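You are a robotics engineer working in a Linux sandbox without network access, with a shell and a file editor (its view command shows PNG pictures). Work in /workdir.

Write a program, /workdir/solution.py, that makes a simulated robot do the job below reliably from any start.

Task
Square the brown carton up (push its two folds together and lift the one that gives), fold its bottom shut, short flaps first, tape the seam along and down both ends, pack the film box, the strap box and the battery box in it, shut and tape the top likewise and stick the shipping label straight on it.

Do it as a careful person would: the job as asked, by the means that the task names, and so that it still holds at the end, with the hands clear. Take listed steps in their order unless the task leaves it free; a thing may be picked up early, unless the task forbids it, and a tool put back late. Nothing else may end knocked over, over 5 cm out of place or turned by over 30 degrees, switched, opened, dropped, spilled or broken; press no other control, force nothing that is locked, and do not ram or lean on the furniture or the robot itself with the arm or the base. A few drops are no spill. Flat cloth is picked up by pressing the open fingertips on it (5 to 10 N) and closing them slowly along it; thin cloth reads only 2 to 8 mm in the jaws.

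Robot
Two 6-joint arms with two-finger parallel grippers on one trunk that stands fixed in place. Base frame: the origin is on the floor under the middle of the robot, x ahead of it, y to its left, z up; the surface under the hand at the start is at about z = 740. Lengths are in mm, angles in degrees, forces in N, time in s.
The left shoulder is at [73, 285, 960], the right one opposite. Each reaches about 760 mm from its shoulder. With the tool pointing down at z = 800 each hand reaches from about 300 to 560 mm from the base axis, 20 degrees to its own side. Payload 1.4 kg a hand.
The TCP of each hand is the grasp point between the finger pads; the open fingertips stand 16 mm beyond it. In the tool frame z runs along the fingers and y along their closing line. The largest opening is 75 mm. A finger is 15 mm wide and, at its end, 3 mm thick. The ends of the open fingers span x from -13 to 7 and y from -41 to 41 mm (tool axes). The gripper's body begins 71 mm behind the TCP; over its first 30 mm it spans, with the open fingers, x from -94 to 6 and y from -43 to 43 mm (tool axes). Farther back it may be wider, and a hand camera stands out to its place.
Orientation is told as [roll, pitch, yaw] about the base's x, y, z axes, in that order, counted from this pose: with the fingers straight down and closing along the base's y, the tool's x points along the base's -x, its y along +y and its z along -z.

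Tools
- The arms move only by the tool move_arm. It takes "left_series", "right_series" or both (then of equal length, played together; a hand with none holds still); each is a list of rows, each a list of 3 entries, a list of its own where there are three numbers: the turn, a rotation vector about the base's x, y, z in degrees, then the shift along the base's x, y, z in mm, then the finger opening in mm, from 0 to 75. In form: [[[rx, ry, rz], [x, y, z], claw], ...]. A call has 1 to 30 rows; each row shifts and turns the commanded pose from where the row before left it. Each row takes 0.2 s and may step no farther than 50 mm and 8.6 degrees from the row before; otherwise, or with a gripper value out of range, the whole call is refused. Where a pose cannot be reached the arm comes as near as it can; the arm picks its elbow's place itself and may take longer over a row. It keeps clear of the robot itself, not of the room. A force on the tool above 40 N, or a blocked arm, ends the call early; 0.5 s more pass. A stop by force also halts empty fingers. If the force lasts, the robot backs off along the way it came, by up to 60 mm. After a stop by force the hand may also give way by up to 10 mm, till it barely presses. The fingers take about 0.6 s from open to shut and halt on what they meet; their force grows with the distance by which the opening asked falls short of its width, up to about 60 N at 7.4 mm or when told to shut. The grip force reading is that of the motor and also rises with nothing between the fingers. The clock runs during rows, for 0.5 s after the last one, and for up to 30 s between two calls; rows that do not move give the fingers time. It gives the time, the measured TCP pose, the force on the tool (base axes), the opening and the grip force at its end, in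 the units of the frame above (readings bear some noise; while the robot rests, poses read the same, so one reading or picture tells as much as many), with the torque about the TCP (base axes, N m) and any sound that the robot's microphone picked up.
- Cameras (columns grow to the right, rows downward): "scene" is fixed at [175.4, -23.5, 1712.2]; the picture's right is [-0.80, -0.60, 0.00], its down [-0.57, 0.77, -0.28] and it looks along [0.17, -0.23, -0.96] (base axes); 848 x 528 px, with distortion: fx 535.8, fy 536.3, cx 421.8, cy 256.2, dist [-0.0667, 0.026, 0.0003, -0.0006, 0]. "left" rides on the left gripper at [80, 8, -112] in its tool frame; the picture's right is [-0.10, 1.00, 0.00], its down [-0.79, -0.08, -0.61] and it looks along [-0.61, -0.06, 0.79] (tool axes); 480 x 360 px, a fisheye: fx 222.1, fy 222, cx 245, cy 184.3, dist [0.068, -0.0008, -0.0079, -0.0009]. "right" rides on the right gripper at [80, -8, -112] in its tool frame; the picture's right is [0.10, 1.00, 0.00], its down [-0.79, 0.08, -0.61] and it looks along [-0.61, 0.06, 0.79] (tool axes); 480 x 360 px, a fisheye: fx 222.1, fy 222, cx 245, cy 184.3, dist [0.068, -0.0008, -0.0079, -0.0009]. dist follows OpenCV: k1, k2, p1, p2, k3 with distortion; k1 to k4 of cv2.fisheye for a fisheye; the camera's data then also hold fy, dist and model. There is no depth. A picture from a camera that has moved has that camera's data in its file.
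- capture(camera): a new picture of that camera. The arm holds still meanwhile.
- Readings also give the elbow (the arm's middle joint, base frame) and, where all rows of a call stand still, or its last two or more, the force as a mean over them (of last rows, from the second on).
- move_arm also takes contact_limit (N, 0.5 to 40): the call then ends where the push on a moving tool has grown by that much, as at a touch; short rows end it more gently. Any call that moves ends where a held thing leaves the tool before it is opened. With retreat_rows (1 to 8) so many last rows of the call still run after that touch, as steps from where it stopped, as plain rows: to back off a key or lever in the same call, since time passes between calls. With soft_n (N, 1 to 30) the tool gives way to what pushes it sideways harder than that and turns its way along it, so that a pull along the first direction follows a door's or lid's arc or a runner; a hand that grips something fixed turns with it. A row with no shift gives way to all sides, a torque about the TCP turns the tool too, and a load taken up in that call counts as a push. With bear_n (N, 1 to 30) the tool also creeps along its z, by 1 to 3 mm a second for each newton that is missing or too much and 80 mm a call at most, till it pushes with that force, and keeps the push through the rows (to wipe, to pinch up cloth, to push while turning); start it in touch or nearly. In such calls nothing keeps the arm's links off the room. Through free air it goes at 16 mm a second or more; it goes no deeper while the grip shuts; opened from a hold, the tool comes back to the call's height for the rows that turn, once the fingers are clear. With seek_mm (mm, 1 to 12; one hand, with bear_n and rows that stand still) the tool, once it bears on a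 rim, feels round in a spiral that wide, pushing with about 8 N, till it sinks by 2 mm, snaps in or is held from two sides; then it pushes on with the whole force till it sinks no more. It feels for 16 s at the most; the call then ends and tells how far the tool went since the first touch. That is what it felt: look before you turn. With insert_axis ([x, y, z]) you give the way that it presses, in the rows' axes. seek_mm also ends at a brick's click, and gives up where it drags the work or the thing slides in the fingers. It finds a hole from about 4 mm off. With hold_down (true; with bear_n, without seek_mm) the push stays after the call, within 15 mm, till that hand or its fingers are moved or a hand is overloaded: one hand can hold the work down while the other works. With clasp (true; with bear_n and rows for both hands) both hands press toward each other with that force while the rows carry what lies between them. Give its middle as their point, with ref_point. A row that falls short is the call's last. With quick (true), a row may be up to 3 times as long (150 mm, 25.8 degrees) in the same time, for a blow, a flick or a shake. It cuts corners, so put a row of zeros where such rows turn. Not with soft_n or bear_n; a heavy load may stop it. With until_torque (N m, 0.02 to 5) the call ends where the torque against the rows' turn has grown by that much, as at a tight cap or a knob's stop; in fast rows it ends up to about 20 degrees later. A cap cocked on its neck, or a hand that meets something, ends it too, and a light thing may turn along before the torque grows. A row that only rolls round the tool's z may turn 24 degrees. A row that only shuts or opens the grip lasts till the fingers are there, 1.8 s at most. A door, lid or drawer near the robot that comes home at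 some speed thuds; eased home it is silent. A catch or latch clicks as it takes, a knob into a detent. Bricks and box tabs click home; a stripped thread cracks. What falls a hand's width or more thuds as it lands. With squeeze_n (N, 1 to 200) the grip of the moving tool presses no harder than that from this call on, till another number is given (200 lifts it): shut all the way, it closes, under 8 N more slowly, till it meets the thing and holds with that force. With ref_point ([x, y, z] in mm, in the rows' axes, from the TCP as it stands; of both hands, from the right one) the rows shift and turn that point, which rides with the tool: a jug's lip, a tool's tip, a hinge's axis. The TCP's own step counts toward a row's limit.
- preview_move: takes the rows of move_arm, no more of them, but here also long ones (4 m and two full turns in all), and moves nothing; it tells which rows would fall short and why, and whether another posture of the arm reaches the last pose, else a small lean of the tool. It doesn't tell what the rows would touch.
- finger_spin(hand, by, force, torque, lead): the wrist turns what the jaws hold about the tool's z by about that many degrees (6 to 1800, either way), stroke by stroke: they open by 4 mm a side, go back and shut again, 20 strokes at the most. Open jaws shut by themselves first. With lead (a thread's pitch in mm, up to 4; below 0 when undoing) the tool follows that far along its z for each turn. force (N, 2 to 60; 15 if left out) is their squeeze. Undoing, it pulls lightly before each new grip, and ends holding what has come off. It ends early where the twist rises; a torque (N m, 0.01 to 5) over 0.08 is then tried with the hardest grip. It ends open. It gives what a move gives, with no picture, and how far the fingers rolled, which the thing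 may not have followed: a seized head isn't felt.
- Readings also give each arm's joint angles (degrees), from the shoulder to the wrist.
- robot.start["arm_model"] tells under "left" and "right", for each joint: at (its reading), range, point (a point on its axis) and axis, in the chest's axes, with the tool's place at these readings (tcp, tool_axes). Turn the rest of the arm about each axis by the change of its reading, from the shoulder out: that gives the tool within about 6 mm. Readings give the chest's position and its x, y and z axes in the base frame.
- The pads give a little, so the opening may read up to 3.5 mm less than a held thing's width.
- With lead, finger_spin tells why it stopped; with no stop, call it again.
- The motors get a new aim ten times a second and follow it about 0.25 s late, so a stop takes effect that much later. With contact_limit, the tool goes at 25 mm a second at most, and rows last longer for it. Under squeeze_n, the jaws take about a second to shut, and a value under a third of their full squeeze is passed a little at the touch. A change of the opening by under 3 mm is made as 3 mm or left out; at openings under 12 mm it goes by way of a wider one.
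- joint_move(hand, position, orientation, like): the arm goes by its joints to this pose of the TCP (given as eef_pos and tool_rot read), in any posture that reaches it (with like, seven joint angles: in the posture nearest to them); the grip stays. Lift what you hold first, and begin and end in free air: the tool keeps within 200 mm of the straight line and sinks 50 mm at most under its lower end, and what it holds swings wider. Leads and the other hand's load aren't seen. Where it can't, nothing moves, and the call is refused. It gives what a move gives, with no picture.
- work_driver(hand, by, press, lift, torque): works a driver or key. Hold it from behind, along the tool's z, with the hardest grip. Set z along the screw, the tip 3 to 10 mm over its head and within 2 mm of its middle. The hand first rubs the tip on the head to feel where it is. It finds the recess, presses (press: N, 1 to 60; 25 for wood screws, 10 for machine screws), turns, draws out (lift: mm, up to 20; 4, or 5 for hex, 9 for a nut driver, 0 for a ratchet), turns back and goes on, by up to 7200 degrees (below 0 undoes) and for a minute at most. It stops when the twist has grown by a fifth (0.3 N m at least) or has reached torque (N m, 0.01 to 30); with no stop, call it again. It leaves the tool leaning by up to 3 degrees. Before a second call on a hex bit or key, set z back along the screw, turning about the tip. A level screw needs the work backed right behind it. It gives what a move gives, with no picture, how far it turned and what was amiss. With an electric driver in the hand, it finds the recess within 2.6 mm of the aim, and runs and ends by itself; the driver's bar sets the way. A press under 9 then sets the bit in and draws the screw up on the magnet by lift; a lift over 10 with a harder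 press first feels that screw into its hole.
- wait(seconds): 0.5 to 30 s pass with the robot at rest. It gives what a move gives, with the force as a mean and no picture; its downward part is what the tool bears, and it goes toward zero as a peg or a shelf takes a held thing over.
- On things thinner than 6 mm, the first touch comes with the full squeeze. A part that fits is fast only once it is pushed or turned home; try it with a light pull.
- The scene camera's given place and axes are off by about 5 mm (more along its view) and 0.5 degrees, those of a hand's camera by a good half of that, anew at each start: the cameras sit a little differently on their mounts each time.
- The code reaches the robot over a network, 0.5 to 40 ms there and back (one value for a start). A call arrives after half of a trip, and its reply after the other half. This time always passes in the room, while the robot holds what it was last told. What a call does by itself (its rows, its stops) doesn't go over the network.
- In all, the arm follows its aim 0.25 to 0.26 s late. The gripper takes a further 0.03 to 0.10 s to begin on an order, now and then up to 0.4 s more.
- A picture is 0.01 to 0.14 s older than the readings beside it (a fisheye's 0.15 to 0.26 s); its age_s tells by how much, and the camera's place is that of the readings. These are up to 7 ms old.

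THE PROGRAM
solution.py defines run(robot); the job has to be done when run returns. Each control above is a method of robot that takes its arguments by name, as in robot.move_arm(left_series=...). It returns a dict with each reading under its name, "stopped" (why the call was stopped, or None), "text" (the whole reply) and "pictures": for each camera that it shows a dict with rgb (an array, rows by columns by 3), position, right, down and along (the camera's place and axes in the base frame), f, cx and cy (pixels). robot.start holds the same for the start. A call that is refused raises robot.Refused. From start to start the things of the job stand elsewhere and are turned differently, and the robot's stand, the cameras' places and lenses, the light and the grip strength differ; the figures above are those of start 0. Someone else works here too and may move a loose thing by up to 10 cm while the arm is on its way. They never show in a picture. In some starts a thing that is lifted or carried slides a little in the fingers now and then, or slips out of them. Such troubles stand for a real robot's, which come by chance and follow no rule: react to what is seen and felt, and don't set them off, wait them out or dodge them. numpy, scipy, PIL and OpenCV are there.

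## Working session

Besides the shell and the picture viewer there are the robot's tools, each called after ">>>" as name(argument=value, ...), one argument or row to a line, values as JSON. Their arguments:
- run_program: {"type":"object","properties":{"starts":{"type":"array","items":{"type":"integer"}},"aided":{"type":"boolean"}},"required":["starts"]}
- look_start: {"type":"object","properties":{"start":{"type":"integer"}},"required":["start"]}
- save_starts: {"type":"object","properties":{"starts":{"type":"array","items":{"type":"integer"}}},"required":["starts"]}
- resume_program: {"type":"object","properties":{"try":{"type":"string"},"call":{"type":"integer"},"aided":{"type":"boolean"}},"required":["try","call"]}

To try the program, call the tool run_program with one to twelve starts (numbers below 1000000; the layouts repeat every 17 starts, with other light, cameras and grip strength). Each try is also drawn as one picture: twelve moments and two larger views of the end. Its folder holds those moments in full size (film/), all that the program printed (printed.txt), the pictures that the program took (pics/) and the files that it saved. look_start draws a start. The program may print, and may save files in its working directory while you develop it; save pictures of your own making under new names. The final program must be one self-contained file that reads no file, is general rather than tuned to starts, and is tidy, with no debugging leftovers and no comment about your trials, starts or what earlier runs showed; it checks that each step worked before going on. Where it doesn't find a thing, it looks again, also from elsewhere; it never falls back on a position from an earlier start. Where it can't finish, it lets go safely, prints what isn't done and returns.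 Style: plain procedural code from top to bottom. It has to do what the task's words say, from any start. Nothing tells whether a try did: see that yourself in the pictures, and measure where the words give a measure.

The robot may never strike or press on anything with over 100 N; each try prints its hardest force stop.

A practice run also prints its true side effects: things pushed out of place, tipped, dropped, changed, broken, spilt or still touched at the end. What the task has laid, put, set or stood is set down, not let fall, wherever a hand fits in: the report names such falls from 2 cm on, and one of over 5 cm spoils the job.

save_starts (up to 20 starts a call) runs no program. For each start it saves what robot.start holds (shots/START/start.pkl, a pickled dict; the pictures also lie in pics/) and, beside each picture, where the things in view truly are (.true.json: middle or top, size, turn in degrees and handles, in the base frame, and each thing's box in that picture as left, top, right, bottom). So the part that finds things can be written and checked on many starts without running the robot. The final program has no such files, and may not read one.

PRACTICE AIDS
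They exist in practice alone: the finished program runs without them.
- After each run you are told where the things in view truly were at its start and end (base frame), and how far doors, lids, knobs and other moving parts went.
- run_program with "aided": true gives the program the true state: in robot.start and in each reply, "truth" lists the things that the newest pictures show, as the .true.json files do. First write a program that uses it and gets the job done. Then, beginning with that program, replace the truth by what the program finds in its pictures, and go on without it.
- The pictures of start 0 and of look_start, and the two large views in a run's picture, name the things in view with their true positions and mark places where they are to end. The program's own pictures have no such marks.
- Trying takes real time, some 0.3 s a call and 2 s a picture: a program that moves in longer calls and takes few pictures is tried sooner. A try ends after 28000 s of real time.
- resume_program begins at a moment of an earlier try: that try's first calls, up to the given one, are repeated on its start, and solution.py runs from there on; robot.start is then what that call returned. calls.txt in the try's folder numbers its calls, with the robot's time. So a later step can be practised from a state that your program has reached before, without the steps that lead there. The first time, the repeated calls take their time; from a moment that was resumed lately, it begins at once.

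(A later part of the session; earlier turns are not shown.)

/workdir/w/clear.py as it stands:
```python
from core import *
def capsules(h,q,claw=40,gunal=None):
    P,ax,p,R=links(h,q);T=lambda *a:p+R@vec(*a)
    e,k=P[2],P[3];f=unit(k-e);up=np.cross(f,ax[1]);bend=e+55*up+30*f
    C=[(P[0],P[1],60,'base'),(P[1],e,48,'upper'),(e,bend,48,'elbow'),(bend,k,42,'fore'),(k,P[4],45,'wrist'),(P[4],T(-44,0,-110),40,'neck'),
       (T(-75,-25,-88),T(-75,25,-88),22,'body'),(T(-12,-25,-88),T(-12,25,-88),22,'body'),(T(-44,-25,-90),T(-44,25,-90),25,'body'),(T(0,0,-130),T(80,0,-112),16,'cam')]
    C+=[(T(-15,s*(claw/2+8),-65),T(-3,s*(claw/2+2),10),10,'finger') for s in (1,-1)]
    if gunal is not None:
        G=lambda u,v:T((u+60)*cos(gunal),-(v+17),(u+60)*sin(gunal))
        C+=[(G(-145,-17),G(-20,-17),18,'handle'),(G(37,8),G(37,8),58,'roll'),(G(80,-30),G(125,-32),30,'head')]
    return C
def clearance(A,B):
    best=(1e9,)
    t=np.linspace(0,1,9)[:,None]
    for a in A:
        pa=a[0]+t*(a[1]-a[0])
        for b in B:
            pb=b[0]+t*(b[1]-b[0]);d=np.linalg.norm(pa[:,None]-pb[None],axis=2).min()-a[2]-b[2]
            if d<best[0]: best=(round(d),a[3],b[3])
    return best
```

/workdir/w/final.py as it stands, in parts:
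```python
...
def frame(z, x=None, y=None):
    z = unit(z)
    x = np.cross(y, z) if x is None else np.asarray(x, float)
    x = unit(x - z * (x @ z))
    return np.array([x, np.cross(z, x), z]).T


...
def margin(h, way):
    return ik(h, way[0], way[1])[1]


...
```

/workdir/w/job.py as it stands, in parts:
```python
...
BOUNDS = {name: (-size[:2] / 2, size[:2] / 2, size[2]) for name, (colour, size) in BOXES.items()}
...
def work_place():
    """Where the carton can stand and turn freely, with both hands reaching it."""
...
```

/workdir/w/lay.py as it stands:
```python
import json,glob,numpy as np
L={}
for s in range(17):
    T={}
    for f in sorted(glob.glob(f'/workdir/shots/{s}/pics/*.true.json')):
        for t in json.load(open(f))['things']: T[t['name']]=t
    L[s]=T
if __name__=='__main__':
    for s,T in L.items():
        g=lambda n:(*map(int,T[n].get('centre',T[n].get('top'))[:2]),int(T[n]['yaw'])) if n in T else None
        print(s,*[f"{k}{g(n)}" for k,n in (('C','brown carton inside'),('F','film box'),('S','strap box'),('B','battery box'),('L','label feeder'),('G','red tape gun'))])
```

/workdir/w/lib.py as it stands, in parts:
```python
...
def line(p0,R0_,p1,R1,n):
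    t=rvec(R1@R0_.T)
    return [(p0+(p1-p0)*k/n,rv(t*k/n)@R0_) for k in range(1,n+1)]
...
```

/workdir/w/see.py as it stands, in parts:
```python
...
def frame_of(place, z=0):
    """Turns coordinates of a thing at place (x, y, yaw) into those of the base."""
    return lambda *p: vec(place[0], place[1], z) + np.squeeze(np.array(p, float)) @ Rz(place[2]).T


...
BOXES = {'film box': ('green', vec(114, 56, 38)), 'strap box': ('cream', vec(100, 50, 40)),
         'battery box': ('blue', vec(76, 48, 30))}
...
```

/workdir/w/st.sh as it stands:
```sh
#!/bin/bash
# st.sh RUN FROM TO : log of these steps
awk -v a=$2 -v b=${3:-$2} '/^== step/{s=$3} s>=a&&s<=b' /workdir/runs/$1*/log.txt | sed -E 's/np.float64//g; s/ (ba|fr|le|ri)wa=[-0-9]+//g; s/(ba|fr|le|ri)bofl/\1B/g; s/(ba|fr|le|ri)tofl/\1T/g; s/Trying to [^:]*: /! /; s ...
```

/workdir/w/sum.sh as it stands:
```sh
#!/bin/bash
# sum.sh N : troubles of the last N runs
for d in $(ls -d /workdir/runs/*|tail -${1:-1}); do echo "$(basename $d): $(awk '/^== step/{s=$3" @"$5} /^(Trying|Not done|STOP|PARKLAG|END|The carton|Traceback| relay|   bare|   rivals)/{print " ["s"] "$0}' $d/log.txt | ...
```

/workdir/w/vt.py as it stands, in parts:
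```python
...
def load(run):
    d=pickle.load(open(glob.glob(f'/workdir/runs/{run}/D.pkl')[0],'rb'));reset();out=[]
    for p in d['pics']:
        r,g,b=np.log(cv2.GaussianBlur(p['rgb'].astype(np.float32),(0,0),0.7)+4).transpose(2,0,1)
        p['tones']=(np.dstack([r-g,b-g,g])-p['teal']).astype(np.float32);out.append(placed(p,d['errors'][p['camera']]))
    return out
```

```bash
cd /workdir/w; ./sum.sh 5
```

```text
092_start34:  [2 @53] STOP row 6 (right hand): blocked
 [6 @138] ! it jams.
 [7 @173] STOP row 2 (left hand): blocked
 [11 @275]    rivals [('lying', np.float64(0.87), np.float64(0.87)), ('standing', np.float64(0.84), np.float64
 [12 @297]    rivals [('lying', np.float64(0.88), np.float64(0.86)), ('upright', np.float64(0.84), np.float64(
 [12 @297]    rivals [('lying', np.float64(0.84), np.float64(0.77)), ('upright', np.float64(0.77), np.float64(
 [12 @297] ! it has fallen back.
 [12 @297]    rivals [('lying', np.float64(0.84), np.float64(0.77)), ('upright', np.float64(0.77), np.float64(
      2  [12 @297] ! it has fallen back.
 [12 @297]    rivals [('lying', np.float64(0.87), np.float64(0.87)), ('upright', np.float64(0.84), np.float64(
 [12 @297] ! it has fallen back.
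 [12 @297] Not done: set it upright; pack the first long box; pack the second long box; pack the battery box; 
 [12 @297] END t 796.3 calls 373
092_start35:  [4 @119] ! they do not go down far enough.
 [7 @193] STOP row 2 (left hand): blocked
 [7 @193] STOP row 1 (left hand): blocked
 [7 @193] ! the flaps cannot be held shut.
 [7 @193] STOP row 2 (left hand): blocked
 [7 @193] STOP row 1 (left hand): blocked
 [7 @193] ! the flaps cannot be held shut.
 [7 @193] STOP row 2 (left hand): blocked
 [7 @193] ! the tape does not stick on the wall.
 [7 @193] STOP row 2 (left hand): blocked
 [7 @193] ! the tape does not stick on the wall.
 [7 @193] Not done: tape one end of the bottom; turn the carton crosswise; turn its other end to the tape gun;
 [7 @193] END t 707.9 calls 340
092_start36:  [2 @53]    rivals [(80, np.float64(0.97), np.float64(0.82)), (90, np.float64(0.97), np.float64(0.81)), (85, n
 [5 @130] ! it is not in the fingers.
      3  [5 @130] ! it jams.
 [5 @130] Not done: fold the far bottom flap; fold the near bottom flap; tape one end of the bottom; turn the 
 [5 @130] END t 447.7 calls 211
092_start37:  [2 @53]    rivals [(100, np.float64(0.93), np.float64(0.78)), (95, np.float64(0.92), np.float64(0.8)), (90, n
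 [3 @92] STOP row 2 (right hand): the held thing left the tool
 [3 @92] ! an arm was stopped on its way.
 [3 @92] STOP row 2 (right hand): the held thing left the tool
 [3 @92] ! an arm was stopped on its way.
 [7 @196] STOP row 2 (left hand): blocked
 [10 @262] ! the tape has torn.
 [11 @334]    rivals [('standing', np.float64(0.88), np.float64(0.72)), ('lying', np.float64(0.86), np.float64
 [12 @356]    rivals [('upright', np.float64(0.89), np.float64(0.69)), ('lying', np.float64(0.86), np.float64(
 [14 @398]  relay film box 24 left 0 (15, 0, -10) [447.  60. 150.]
 [15 @441]  relay battery box 23 left 180 (15, 0, 0) [417.  90. 120.]
 [20 @545] STOP row 2 (left hand): blocked
      4  [23 @612] ! the tape has torn.
 [23 @612] Not done: tape the other end of the top; put the tape gun straight; take the label; lay it on the c
 [23 @612] END t 1635.8 calls 773
092_start38:  [2 @53] STOP row 7 (left hand): the force on the tool passed its limit at 40 N 
 [2 @53] ! an arm was stopped on its way.
 [3 @91] STOP row 2 (right hand): the held thing left the tool
 [3 @91] ! an arm was stopped on its way.
      4  [6 @153] ! it is not in the fingers.
 [6 @153] Not done: fold the near bottom flap; tape one end of the bottom; turn the carton crosswise; turn its
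 [6 @153] END t 438.7 calls 206
```

```bash
cd /workdir/w; N=70 W=150 ./st.sh 092_start35 3 7
```

```text
== step 3 call 96 t 209.4
  scene [457 -276 -20] q0.94 lying  [458 -276 742] -111.0 0
  see film box scene [607 -104 8] q0.83  true [607 -103 759] -176.0
  see strap box scene [461 -67 4] q0.90  true [461 -69 760] 3.0
  see battery box scene [518 120 5] q0.75  true [518 119 755] 5.0
work place [ 430. -270.    0.]
 r tip[389 -233 946] err[6 3 20][-1 -5 1] F[0 3 -3] w2.9
 r tip[494 -262 975] err[0 2 18][2 -2 0] F[-9 -1 4] w2.7
    stand  baB=14 baT=7 leB=1 [346 -270 872] -91.0 92
  scene [410 -269 -1] q0.63 standing  [334 -270 866] -91.0 90
  right [415 -268 -4] q0.81 standing  frT=1 leB=1 [334 -270 866] -91.0 90
== step 4 call 119 t 246.8
  scene [410 -269 -1] q0.63 standing  [334 -270 866] -91.0 90
  right [416 -268 -2] q0.81 standing  frT=1 leB=1 [334 -270 866] -91.0 90
 l tip[415 -169 888] err[3 -2 11][-1 -2 1] F[3 -4 3] w14.7
 r tip[397 -375 871] err[-6 -6 -4][-2 1 -1] F[2 -2 0] w14.7
    short  leB=157 riB=165 [332 -272 867] -92.0 90
! they do not go down far enough.
  scene [408 -272 -1] q0.72 standing  [332 -272 866] -91.0 90
 l tip[400 -169 869] err[-3 2 -8][1 0 1] F[2 -2 -1] w13.8
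 r tip[390 -377 868] err[-7 -4 -7][-1 1 -1] F[5 -2 1] w13.1
    short  leB=168 riB=168 [330 -273 867] -92.0 90
== step 5 call 151 t 323.0
  scene [408 -270 -1] q0.69 standing  [332 -269 866] -92.0 90
  right [413 -268 -3] q0.86 standing  leB=101 riB=102 [332 -269 866] -92.0 90
 l tip[440 -188 922] err[-2 -1 -3][0 1 0] F[1 0 8] w2.6
    down  baB=81 baT=4 leB=101 riB=102 [337 -267 866] -93.0 90
== step 6 call 174 t 371.0
  scene [411 -259 1] q0.76 standing  [335 -261 866] -89.0 90
 l tip[390 -179 927] err[4 -3 3][0 -1 1] F[2 -2 8] w2.6
    down  baB=46 frB=78 frT=2 leB=101 riB=102 [338 -268 868] -88.0 90
== step 7 call 193 t 412.1
  scene [414 -255 -1] q0.86 standing  [337 -254 866] -91.0 90
  see tape gun right [517 -661 11] q0.66  true [514 -666 769] 10.0
 r tip[463 -691 752] err[-2 -2 -2][0 0 -1] F[3 -6 5] w21.8
STOP row 2 (left hand): the arm was blocked (hand on something outside)
STOP row 1 (left hand): the arm was blocked (hand on something outside)
! the flaps cannot be held shut.
  scene [412 -248 0] q0.86 standing  [336 -251 866] -89.0 90
  see tape gun right [517 -659 15] q0.71  true [513 -664 769] 14.0
 r tip[465 -690 751] err[-2 0 -3][0 0 0] F[-3 2 4] w21.8
STOP row 2 (left hand): the arm was blocked (hand on something outside)
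STOP row 1 (left hand): the arm was blocked (hand on something outside)
! the flaps cannot be held shut.
  scene [410 -246 2] q0.84 standing  [334 -250 866] -88.0 90
  see tape gun right [516 -660 15] q0.71  true [512 -666 769] 14.0
 r tip[465 -693 752] err[-2 -2 -2][0 0 0] F[-2 0 3] w21.8
STOP row 2 (left hand): the arm was blocked (hand on something outside)
   soft 8.3 76 95
 l tip[412 -171 919] err[4 0 -2][0 -1 0] F[1 -1 12] w62.2
    hold  baB=88 baT=2 frB=91 leB=101 riB=102 [335 -250 866] -87.0 90
 roller [1 -120 -36] [2 -10 -1] 21.8 0 left [5 -1 -2]
 roller [2 -115 -21] [1 -7 -8] 21.8 0 left [6 -2 -1]
 roller [3 -114 -9] [0 -5 -9] 21.8 0 left [5 -2 -1]
heard []
! the tape does not stick on the wall.
  scene [407 -228 8] q0.81 standing  [332 -241 866] -82.0 90
  see tape gun right [515 -662 15] q0.71  true [511 -667 769] 14.0
 r tip[462 -693 750] err[-3 0 -3][0 0 -1] F[0 -1 3] w21.8
STOP row 2 (left hand): the arm was blocked (hand on something outside)
   soft 8.3 76 95
 l tip[400 -152 919] err[3 2 -2][1 -1 0] F[0 -1 11] w62.1
    hold  baB=87 baT=1 frB=91 leB=101 riB=101 [330 -240 866] -81.0 90
 roller [-6 -101 -38] [3 -8 -4] 21.8 0 left [4 1 -2]
 roller [-4 -101 -20] [0 -6 -8] 21.8 0 left [4 1 -3]
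 roller [-3 -102 -8] [0 -5 -10] 21.8 0 left [4 1 -3]
heard []
! the tape does not stick on the wall.
Not done: tape one end of the bottom; turn the carton crosswise; turn its other end to the tape gun; tape the other end of the bottom; lay the carton 
END t 707.9 calls 340
```

```bash
cd /workdir/w; N=24 W=170 X='see |^  scene|^  right| r tip' ./st.sh 092_start37 7 10; N=30 W=170 X='see |^  scene|^  right| r tip' ./st.sh 092_start37 20 23;  N=14 W=170 X='see |^  scene|^  right| r tip' ./st.sh 092_start34 7 7
```

```text
== step 7 call 196 t 391.4
STOP row 2 (left hand): the arm was blocked (hand on something outside)
   soft 7.2 76 92
 l tip[418 -86 917] err[1 3 -4][1 0 1] F[0 2 13] w62.2
    hold  baB=90 baT=2 frB=90 leB=96 riB=98 [344 -163 866] -89.0 90
 roller [1 -124 -36] [3 -9 0] 21.8 1 left [0 2 -4]
 roller [6 -123 -20] [-1 -8 -9] 21.8 2 left [0 2 -4]
 roller [6 -122 -8] [0 -6 -10] 21.8 2 left [0 2 -4]
 roller [10 -106 24] [0 -2 -10] 21.8 2 left [-1 2 -5]
 roller [10 -99 18] [-1 -1 1] 21.8 3 left [0 2 -5]
 roller [8 48 19] [-3 -4 -3] 21.8 6 left [0 2 -5]
    taped  baB=90 baT=2 frB=90 leB=95 riB=98 [344 -163 866] -89.0 90
heard ['heard: rip', 'heard: rip', 'heard: rip', 'heard: rip, rip, rip', 'heard: snap']
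== step 8 call 236 t 476.3
 l tip[519 -101 890] err[1 0 6][-1 -1 0] F[-10 7 -1] w0.0
    spun  baB=90 baT=1 frB=90 leB=95 riB=98 [410 -104 866] -178.0 90
== step 9 call 250 t 511.3
 l tip[483 -66 885] err[-1 0 1][0 0 0] F[-8 3 0] w0.0
    spun  baB=90 frB=90 leB=95 riB=98 [502 -181 866] 94.0 90
== step 10 call 262 t 539.0
   soft 7.6 108 117
 l tip[410 -99 915] err[-9 8 -5][3 2 0] F[0 2 20] w61.9
    hold  baB=90 frB=90 frT=2 leB=95 riB=98 [508 -189 866] 93.0 90
 roller [5 -131 -36] [4 -10 -1] 21.8 1 left [-8 9 -6]
== step 20 call 545 t 1142.3
STOP row 2 (left hand): the arm was blocked (hand on something outside)
   soft 7.9 76 91
 l tip[426 -100 844] err[0 6 -6][1 0 1] F[-1 0 12] w61.9
    hold  baT=88 frT=89 leT=90 riT=95 [358 -189 792] 95.0 90
 roller [-2 -113 -39] [4 -7 -5] 21.8 1 left [0 6 -6]
 roller [2 -112 -20] [-1 -5 -9] 21.8 2 left [0 6 -6]
 roller [3 -112 -9] [0 -4 -9] 21.8 3 left [0 6 -6]
 roller [8 -95 20] [0 -1 -8] 21.8 3 left [0 6 -6]
 roller [1 -91 14] [4 -2 0] 21.8 3 left [-1 6 -6]
 roller [4 43 14] [-4 -4 0] 21.8 5 left [-1 6 -6]
    taped  baT=90 frT=90 leT=90 riT=95 [355 -174 792] 93.0 90
heard ['heard: rip', 'heard: rip', 'heard: rip', 'heard: rip, rip', 'heard: snap']
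== step 21 call 585 t 1226.6
 l tip[518 -101 817] err[0 0 4][0 0 0] F[-9 5 0] w0.0
    spun  baT=90 frT=90 leT=90 riT=94 [397 -99 792] 7.0 90
== step 22 call 600 t 1262.8
 l tip[487 -62 815] err[3 4 2][0 0 1] F[-8 4 1] w0.0
    spun  baT=90 frT=90 leT=90 riT=94 [496 -178 792] -87.0 90
== step 23 call 612 t 1291.0
   soft 7.8 108 110
 l tip[395 -89 841] err[-16 17 -9][4 4 0] F[-1 5 23] w62.2
    hold  baT=90 frT=90 leT=90 riT=94 [499 -182 792] -88.0 90
 roller [5 -128 -38] [3 -11 -3] 21.8 1 left [-16 17 -8]
 roller [8 -129 -21] [0 -8 -10] 21.8 1 left [-16 17 -9]
 roller [10 -128 -8] [-1 -7 -10] 21.8 2 left [-16 17 -9]
 roller [7 -110 21] [1 0 -7] 21.8 2 left [-16 17 -9]
 roller [1 -106 13] [4 -1 1] 21.8 2 left [-16 17 -8]
 roller [1 44 12] [-2 -4 -2] 21.8 5 left [-15 17 -8]
    taped  baT=90 frT=90 leT=90 riT=94 [499 -182 792] -88.0 90
== step 7 call 173 t 359.4
STOP row 2 (left hand): the arm was blocked (hand on something outside)
   soft 7.6 76 93
 l tip[393 -129 916] err[2 2 -5][1 0 1] F[-1 0 12] w62.0
    hold  baB=90 baT=1 frB=90 leB=96 leT=1 riB=98 [321 -202 866] -93.0 90
 roller [-3 -118 -38] [2 -11 0] 21.8 1 left [1 2 -5]
 roller [2 -118 -22] [-1 -7 -9] 21.8 2 left [1 2 -5]
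 roller [1 -117 -9] [-1 -8 -9] 21.8 3 left [1 2 -5]
 roller [8 -101 24] [0 -2 -9] 21.8 3 left [1 3 -5]
 roller [3 -95 17] [2 -2 1] 21.8 4 left [1 3 -5]
 roller [8 46 17] [-1 -5 -4] 21.8 7 left [1 3 -5]
    taped  baB=90 baT=1 frB=90 leB=96 leT=1 riB=98 [321 -201 866] -93.0 90
heard ['heard: rip', 'heard: rip', 'heard: rip', 'heard: rip', 'heard: rip, rip, rip', 'heard: snap']
```

```bash
cd /workdir/w; N=30 W=170 ./st.sh 092_start36 3 5; ls /workdir/runs/092_start36*/ | head -40; N=30 W=170 ./st.sh 092_start38 3 6
```

```text
== step 3 call 92 t 203.9
  scene [455 -223 -6] q0.96 lying  [457 -255 742] -96.0 0
  see film box scene [572 -83 -18] q0.74  true [579 -88 759] 163.0
  see strap box scene [364 -12 -1] q0.83  true [371 -16 760] -1.0
  see battery box scene [448 107 -17] q0.73  true [455 103 755] -18.0
work place [ 420. -220.    0.]
 r tip[379 -223 935] err[8 -2 11][0 -3 -1] F[1 0 -5] w6.4
 r tip[477 -215 964] err[-6 0 7][0 1 -1] F[-9 0 2] w2.6
    stand  baB=9 baT=5 leT=1 [336 -234 869] -92.0 91
  right [398 -231 -7] q0.80 standing  leT=1 [331 -233 866] -92.0 90
== step 4 call 115 t 242.7
  right [399 -231 -6] q0.79 standing  leT=1 [331 -233 866] -92.0 90
 l tip[407 -112 877] err[8 17 2][3 -1 2] F[-2 7 3] w13.0
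 r tip[374 -336 870] err[-6 -6 -5][-2 1 -2] F[4 -3 0] w14.2
    short  frB=-1 leB=164 leT=1 riB=14 [334 -205 866] -95.0 90
== step 5 call 130 t 279.1
  right [363 -171 -12] q0.71 standing  baT=1 frT=1 leB=103 riB=8 [282 -158 885] -107.0 90
! it is not in the fingers.
  right [352 -186 -18] q0.73 standing  baT=1 frT=1 leB=103 riB=8 [282 -158 885] -107.0 90
 l tip[386 -106 972] err[-35 14 12][2 15 -2] F[4 5 19] w6.1
    down  baB=2 frT=13 leB=98 riB=8 [238 -148 866] -108.0 80
! it jams.
  scene [326 -190 -12] q0.54 standing  riB=8 [256 -174 866] -102.0 90
  right [336 -192 -3] q0.73 standing  baB=1 frT=1 leB=98 riB=8 [256 -174 866] -102.0 90
 l tip[369 -117 982] err[-17 -6 23][-4 8 -2] F[2 2 14] w10.4
    down  baB=2 frT=3 leB=98 riB=8 [223 -180 865] -101.0 83
! it jams.
  scene [306 -202 -11] q0.53 standing  riB=8 [237 -188 866] -101.0 90
  right [327 -208 -9] q0.71 standing  baB=1 leB=97 riB=8 [237 -188 866] -101.0 90
 l tip[387 -140 974] err[-12 -5 7][-1 7 0] F[-1 5 6] w5.2
D.pkl
calls.txt
film
film.png
log.txt
pics
printed.txt
s01_135.png
s02_see.png
s03_see.png
s04_stand.png
s05_see.png
s06_see.png
s07_short.png
s08_see.png
s09_see.png
s10_down.png
s11_see.png
s12_see.png
s13_down.png
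s14_see.png
s15_see.png
s16_down.png
solution.py
== step 3 call 91 t 198.9
  scene [435 -82 2] q0.96 lying  [433 -79 742] -89.0 0
  see film box scene [507 107 13] q0.86  true [505 111 759] 12.0
  see strap box scene [361 142 35] q0.97  true [359 144 760] 35.0
  see battery box scene [301 250 -77] q0.78  true [299 252 755] -76.0
work place [ 430. -180.    0.]
STOP row 2 (right hand): the held thing left the tool
! an arm was stopped on its way.
  scene [389 -96 5] q0.96 lying  [386 -88 742] -85.0 0
  see film box scene [506 108 13] q0.87  true [505 111 759] 12.0
  see strap box scene [361 142 36] q0.97  true [359 144 760] 35.0
  see battery box scene [301 250 -77] q0.78  true [299 252 755] -76.0
work place [ 430. -180.    0.]
UNREACH right [284. -99. 895.] [ 39. -29. 176. -26.  98. 114.]
 r tip[308 -91 939] err[3 1 13][1 -3 0] F[-1 4 -4] w6.0
 r tip[486 -171 969] err[-8 4 12][0 1 0] F[-9 2 3] w2.7
    stand  baB=11 baT=6 [335 -157 871] -90.0 92
  scene [405 -186 1] q0.73 standing  [328 -158 866] -91.0 90
== step 4 call 125 t 252.7
  scene [405 -184 1] q0.73 standing  [328 -158 866] -91.0 90
 l tip[395 -80 877] err[2 3 2][1 -1 1] F[-3 5 4] w13.0
 r tip[395 -289 874] err[-3 -4 -1][-1 1 -1] F[3 -1 -1] w14.1
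    short  baB=-1 frB=-1 frT=2 leB=163 riB=166 [330 -180 866] -93.0 90
== step 5 call 135 t 278.9
  scene [409 -188 -4] q0.79 standing  [330 -172 866] -94.0 90
 l tip[441 -102 934] err[2 4 10][-3 3 0] F[1 5 18] w2.9
    down  baB=73 baT=1 frB=-43 frT=-12 leB=96 riB=98 [343 -173 867] -94.0 86
== step 6 call 153 t 317.6
  scene [403 -180 -7] q0.75 standing  [332 -171 866] -89.0 90
! it is not in the fingers.
```

```bash
cd /workdir/w; N=30 W=170 ./st.sh 092_start34 4 6; N=30 W=170 ./st.sh 092_start37 4 6;  N=30 W=170 ./st.sh 092_start37 17 19; head -c 600 /workdir/runs/092_start36*/calls.txt; cat dry.py
```

```text
== step 4 call 109 t 224.4
  scene [382 -222 0] q0.77 standing  [316 -227 866] -91.0 90
 l tip[374 -119 881] err[2 2 5][1 -1 1] F[1 0 4] w14.0
 r tip[367 -328 874] err[-6 -5 -1][-2 1 -1] F[5 -2 1] w13.5
    short  frT=1 leB=161 leT=1 riB=165 [313 -227 866] -91.0 90
== step 5 call 120 t 251.6
  scene [381 -219 0] q0.82 standing  [314 -221 866] -91.0 90
 l tip[406 -133 922] err[1 2 -2][0 0 1] F[1 1 8] w2.5
    down  baB=80 baT=3 leB=96 leT=1 riB=98 [320 -224 866] -90.0 90
== step 6 call 138 t 290.6
  scene [380 -218 3] q0.81 standing  [315 -223 866] -88.0 90
 l tip[371 -137 958] err[22 -1 23][-3 -7 2] F[-4 7 12] w2.8
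    down  baB=46 baT=3 frB=53 leB=96 leT=1 riB=98 [344 -231 889] -83.0 98
! it jams.
  scene [390 -208 -3] q0.85 standing  [324 -206 866] -93.0 90
 l tip[370 -127 925] err[0 -3 1][0 -1 0] F[1 0 7] w2.5
    down  baB=46 frB=79 frT=4 leB=96 leT=1 riB=98 [322 -209 866] -93.0 90
== step 4 call 145 t 276.0
  scene [406 -179 0] q0.64 standing  [332 -179 866] -90.0 90
  right [407 -179 0] q0.78 standing  [332 -179 866] -90.0 90
 l tip[401 -75 880] err[3 3 5][1 -1 1] F[-2 4 3] w13.9
 r tip[395 -283 876] err[-1 -4 1][-2 1 -1] F[1 -1 -2] w13.3
    short  frT=1 leB=161 riB=165 [332 -177 867] -91.0 90
== step 5 call 159 t 310.9
  scene [407 -175 -1] q0.81 standing  [332 -171 866] -91.0 90
 l tip[434 -89 923] err[1 3 -2][0 0 0] F[2 0 7] w2.7
    down  baB=80 baT=2 leB=96 riB=98 [337 -172 867] -91.0 90
== step 6 call 177 t 349.3
  scene [411 -165 2] q0.80 standing  [336 -165 866] -88.0 90
 l tip[384 -80 924] err[0 2 0][0 -1 0] F[0 -1 8] w2.7
    down  baB=46 frB=79 frT=4 leB=96 riB=98 [339 -169 868] -88.0 90
== step 17 call 494 t 1026.5
  scene [428 -173 1] q0.66 standing  [355 -178 792] 90.0 90
  right [430 -177 1] q0.77 standing  baB=90 baT=-2 frB=90 leB=90 riB=90 [355 -178 792] 90.0 90
 l tip[421 -75 806] err[3 2 2][1 -1 2] F[-4 3 4] w15.0
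 r tip[421 -274 802] err[-1 4 -2][1 0 0] F[5 0 0] w38.4
    short  baB=90 baT=-2 frB=90 leB=90 leT=134 riB=90 riT=160 [354 -180 792] 90.0 90
== step 18 call 508 t 1061.6
  scene [428 -176 1] q0.77 standing  [354 -181 792] 90.0 90
 l tip[447 -91 851] err[-4 1 -3][0 0 0] F[-2 5 10] w2.7
    down  baT=80 leB=90 leT=89 riB=90 riT=95 [353 -184 792] 91.0 90
== step 19 call 526 t 1100.0
  scene [427 -178 3] q0.78 standing  [354 -185 792] 92.0 90
 l tip[402 -96 852] err[3 0 -1][0 -2 1] F[3 -1 7] w2.7
    down  baB=90 baT=44 frT=79 leB=90 leT=89 riB=90 riT=95 [361 -191 792] 94.0 90
1 1.0 s move_arm
2 4.6 s move_arm
3 4.6 s capture
4 4.8 s capture
5 11.4 s move_arm
6 13.1 s move_arm
7 14.2 s move_arm
8 15.3 s move_arm
9 15.3 s capture
10 16.3 s move_arm
11 19.6 s move_arm
12 20.8 s move_arm
13 20.8 s capture
14 23.4 s move_arm
15 24.3 s move_arm
16 25.5 s move_arm
17 25.5 s capture
18 26.4 s move_arm
19 29.6 s move_arm
20 30.3 s move_arm
21 31.5 s move_arm
22 31.5 s capture
23 32.3 s move_arm
24 36.0 s move_arm
25 37.2 s move_arm
26 37.2 s capture
27 43.8 s move_arm
28 46.1 s move_arm
29 51.5 s move_arm
30 52.4 s move_arm
31 53.5 s move_arm
32 53.6 s capture
33 54.5 s mov"""dry run of job.py on an ideal robot with ideal sight. usage: dry.py [layouts]"""
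import sys,os,io,pickle;sys.path.insert(0,'/workdir/w')
import job,dbg,core;from job import *
from lib import R2rpy
from lay import L
from clear import capsules,clearance
import traceback
os.makedirs('/tmp/dry',exist_ok=True);os.chdir('/tmp/dry')
GUN=pickle.load(open('/workdir/w/gun.pkl','rb'))
class Robot:
    Refused=ValueError
    def __init__(s,k): s.start=pickle.load(open(f'/workdir/shots/{k}/start.pkl','rb'));s.r=dict(s.start);s.P={h:(np.array(s.r[h+'_eef_pos']),rpy(*s.r[h+'_tool_rot'])) for h in HANDS}
    def rep(s): return dict(s.r,stopped=None,text='heard: rip')
    def move_arm(s,**k):
        for h in HANDS:
            if h+'_series' in k:
                rows=k[h+'_series'];assert 0<len(rows)<=30
                for a,b,c in rows: assert np.linalg.norm(a)<=8.6*(3 if k.get('quick') else 1) and np.linalg.norm(b)<=50*(3 if k.get('quick') else 1) and 0<=c<=75,(a,b,c)
                p,R=S.aim[h][:2];q=ik(h,p,R)[0];s.r[h+'_eef_pos']=p.tolist();s.r[h+'_tool_rot']=R2rpy(R).tolist();s.r[h+'_width']=rows[-1][2];s.r[h+'_joint angles']=np.insert(q,2,0).tolist()
        for i in range(len(rows)):
            for h in HANDS:
                if h+'_series' in k: a,b,c=k[h+'_series'][i];s.P[h]=(s.P[h][0]+b,turned(a)@s.P[h][1])
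            for h in HANDS:
                c=s.P[h][0]+s.P[h][1]@vec(80,0,-112)
                if h+'_series' in k and c[0]<197 and abs(c[1])<330 and c[2]<1000:
                    f=[f for f in traceback.extract_stack() if f.filename.endswith('job.py')][-1];print('GAP',f.name+':'+str(f.lineno)+h[0],round(c[0])-200,'trunk',f'{c[1]:.0f},{c[2]:.0f}')
            if np.linalg.norm(s.P['left'][0]-s.P['right'][0])<450 and (i%2 or i==len(rows)-1):
                g=clearance(*[capsules(h,ik(h,*s.P[h])[0],S.claw[h]) for h in HANDS])
                if g[0]<int(os.environ.get('G',45)):
                    f=[f for f in traceback.extract_stack() if f.filename.endswith('job.py')][-1];print('GAP',f.name+':'+str(f.lineno),*g)
        for h in HANDS:
            d=np.linalg.norm(s.P[h][0]-S.aim[h][0])
            if h+'_series' in k and len(rows)<30 and d>int(os.environ.get('LAG',999)):
                f=[f for f in traceback.extract_stack() if f.filename.endswith('job.py')][-1];print('GAP',f.name+':'+str(f.lineno)+h[0],-round(d),'lag','')
        s.r['time']+=.5+.2*len(rows);return s.rep()
    def wait(s,seconds): s.r['time']+=seconds;return s.rep()
def survey():
    T=L[K];c=T['brown carton inside'];S.errors={};S.parking={h:(100*SIDE[h],260) for h in HANDS}
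    S.carton=np.r_[(vec(*c['top'])+Rz(c['yaw']+90)@vec(45,0,0))[:2],c['yaw']+90];S.edge=GUN[K][0]-214
    S.things={n:vec(*T[n]['centre'][:2],T[n]['yaw']) for n in BOXES};S.things['tape gun']=vec(*GUN[K],10)
    t=T['shipping label'];S.things['label']=vec(*t['centre'][:2],t['yaw']+90);park();S.gun_home=S.things['tape gun']
def see_carton(shapes):
    park();f=sys._getframe(1);n=f.f_code.co_name
    if n=='square_up': return 90 if N.get(('fold',K)) else 0
    if len(shapes)==2: N[n]=N.get(n,-1)+1;return list(shapes)[N[n]%2]
    return list(shapes)[0]
N={}
job.STEPS[0]=('',survey);job.STEPS[1]=('',park);job.see_carton=see_carton;job.find=lambda *n:(park(),n==('tape gun',) and S.things.update({'tape gun':S.gun_home}) if S.claw['right']==60 and N.setdefault('g',[]).append(1) is None and len(N['g'])%2==0 else 0);job.still_there=lambda h,n:True;job.show=lambda *a:0
_f=job.fold_over;job.fold_over=lambda p:(_f(p),N.update({('fold',K):1}))
job.see_label=lambda near,*a:(travel(right=eased('right', at(frame_of(S.carton)(32, -70, 1010), rpy(0, 0, S.carton[2] + 90), claw=75))),near)[1];job.take=lambda c:0;job.spot=lambda *a:(0,0)
job.approach=travel;job.is_packed=lambda n:True;import itertools;C=itertools.count(2,2);job.unwound=lambda:next(C)
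for n in ('holds','label_lies'): setattr(job,n,lambda *a,**k:True)
dbg.D.dry=True;out=sys.stdout
for K in map(int,sys.argv[1:]) if sys.argv[1:] else range(17):
    try: dbg.begin(job,Robot(K))
    finally: sys.stdout=out
    step='';o=[];cnt={};G={}
    for l in open('log.txt'):
        l=l.strip()
        if l.startswith('=='): step=l.split()[2]
        elif l.startswith('UNREACH'):
            k=(step,l.split()[1]);cnt[k]=cnt.get(k,0)+1
            if cnt[k]==1: o.append('\n     '+step+l[7:])
        elif l.startswith('GAP'):
            w=l.split();k=(step,w[1]);G[k]=min(G.get(k,(99,)),(int(w[2]),w[3],w[-1]))
        elif not l.startswith(tuple(os.environ.get('X','heard,clasp,direct,relay,END,roller,The').split(','))): o.append(l[:90])
    print(K,*o[:int(os.environ.get('N',14))],*[f'\n     GAP {k[0]} {k[1]} {g[0]} {g[1]}/{g[2]}' for k,g in G.items() if int(k[0])<17 or int(k[0])>23 or not os.environ.get('B')])
```

```bash
cd /workdir/w; cat > t32.py <<'X'
from job import *
import job
S.arm=dict(DRAWING)
def alf(place, side, angle, t, out=0):
    Q = Rz(place[2]) @ Ry(-side * angle)
    R = Q @ frame((0, -cos(t), -sin(t)), x=(0, sin(t), -cos(t)))
    return at(frame_of(place, S.hinge)(side * 77, 0, 0) + Q @ vec(0, 98, 60) - out * R[:, 2], R)
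for S.hinge in (917,846):
  for pl in ((380,-220,0),(400,-180,5),(430,-180,-5),(410,-270,0),(450,-310,0),(450,-180,0)):
    print(S.hinge,pl,*[ '%d:'%t+'/'.join('%d'%min(margin('left',alf(vec(*pl),s,a,t,o)) for a,o in ((0,60),(0,0),(40,0),(80,0),(50,60))) for s in (1,-1)) for t in (0,6,12,18,24)])
S.hinge=917
for s in (1,-1):
  for a,o in ((0,60),(0,0),(40,0),(80,0),(50,60)): print(s,a,o,ik('left',*alf(vec(410,-220,0),s,a,10,o)[:2])[0].round())
X
python3 t32.py
```

```text
917 (380, -220, 0) 0:12/19 6:13/24 12:14/20 18:15/15 24:16/10
917 (400, -180, 5) 0:8/14 6:9/20 12:10/20 18:11/16 24:13/10
917 (430, -180, -5) 0:12/14 6:13/10 12:17/8 18:19/3 24:15/-14
917 (410, -270, 0) 0:21/27 6:22/27 12:23/23 18:24/18 24:17/12
917 (450, -310, 0) 0:20/33 6:13/28 12:2/24 18:-10/14 24:-24/-1
917 (450, -180, 0) 0:16/19 6:17/15 12:19/12 18:19/7 24:20/3
846 (380, -220, 0) 0:1/3 6:1/15 12:2/20 18:3/15 24:4/10
846 (400, -180, 5) 0:-3/0 6:-3/10 12:-2/17 18:-1/16 24:0/10
846 (430, -180, -5) 0:8/10 6:8/10 12:8/8 18:8/3 24:8/-11
846 (410, -270, 0) 0:12/12 6:12/26 12:13/23 18:14/18 24:15/12
846 (450, -310, 0) 0:23/20 6:19/28 12:12/22 18:1/9 24:-10/-4
846 (450, -180, 0) 0:8/9 6:8/15 12:8/12 18:8/7 24:8/3
1 0 60 [ 26.  35.  90. -13.  28. -20.]
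1 0 0 [ 32.  42.  82. -15.  33. -16.]
1 40 0 [ 38.  32. 109. -40.  45. -48.]
1 80 0 [ 42.  41. 121. -70.  52. -82.]
1 50 60 [ 33.  24. 125. -49.  41. -58.]
-1 0 60 [ 37.   9. 128. -31.  38. -13.]
-1 0 0 [ 44.  18. 120. -34.  45. -10.]
-1 40 0 [ 37.  34. 104. -33.  31.  28.]
-1 80 0 [ 33.  52.  96. -54.  24.  76.]
-1 50 60 [ 28.  33. 108. -33.  22.  34.]
```

```bash
cd /workdir/w; nproc; python3 - <<'X'
import pickle,numpy as np,cv2
from lay import L
from job import *
GUN=pickle.load(open('gun.pkl','rb'))
S.arm=dict(DRAWING)
tiles=[]
for K in range(17):
    T=L[K];c=T['brown carton inside']
    S.carton=np.r_[(vec(*c['top'])+Rz(c['yaw']+90)@vec(45,0,0))[:2],c['yaw']+90];S.edge=GUN[K][0]-214
    S.things={n:vec(*T[n]['centre'][:2],T[n]['yaw']) for n in BOXES};S.things['tape gun']=vec(*GUN[K],10)
    t=T['shipping label'];S.things['label']=vec(*t['centre'][:2],t['yaw']+90)
    S.hinge=917;w=work_place()
    im=np.full((200,330,3),255,np.uint8)
    def px(P): return np.int32(np.c_[(520-P[:,1])/4,(850-P[:,0])/4])
    def rect(place,lo,hi,col): cv2.polylines(im,[px(frame_of(place)(np.array([(lo[0],lo[1],0),(hi[0],lo[1],0),(hi[0],hi[1],0),(lo[0],hi[1],0)])))],True,col,1)
    for n,p in S.things.items(): rect(p,*BOUNDS[n][:2],{'film box':(0,160,0),'strap box':(0,160,200),'battery box':(255,0,0),'tape gun':(0,0,255),'label':(0,0,0)}[n])
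    rect(S.carton,(-125,-258),(125,108),(170,170,170));rect(w,(-79,-114),(79,114),(40,80,140))
    cv2.line(im,(0,int((850-S.edge)/4)),(330,int((850-S.edge)/4)),(200,200,0))
    for y in (300,-300): cv2.circle(im,tuple(px(np.array([[60,y]]))[0]),4,(0,0,0))
    cv2.putText(im,f'{K} {w[0]:.0f},{w[1]:.0f}',(5,15),0,.5,(0,0,0));cv2.rectangle(im,(0,0),(329,199),(0,0,0));tiles.append(im)
tiles+=[tiles[0]*0+255]*3
cv2.imwrite('a.png',np.vstack([np.hstack(tiles[i:i+4]) for i in range(0,20,4)]))
X
```

```text
2
```

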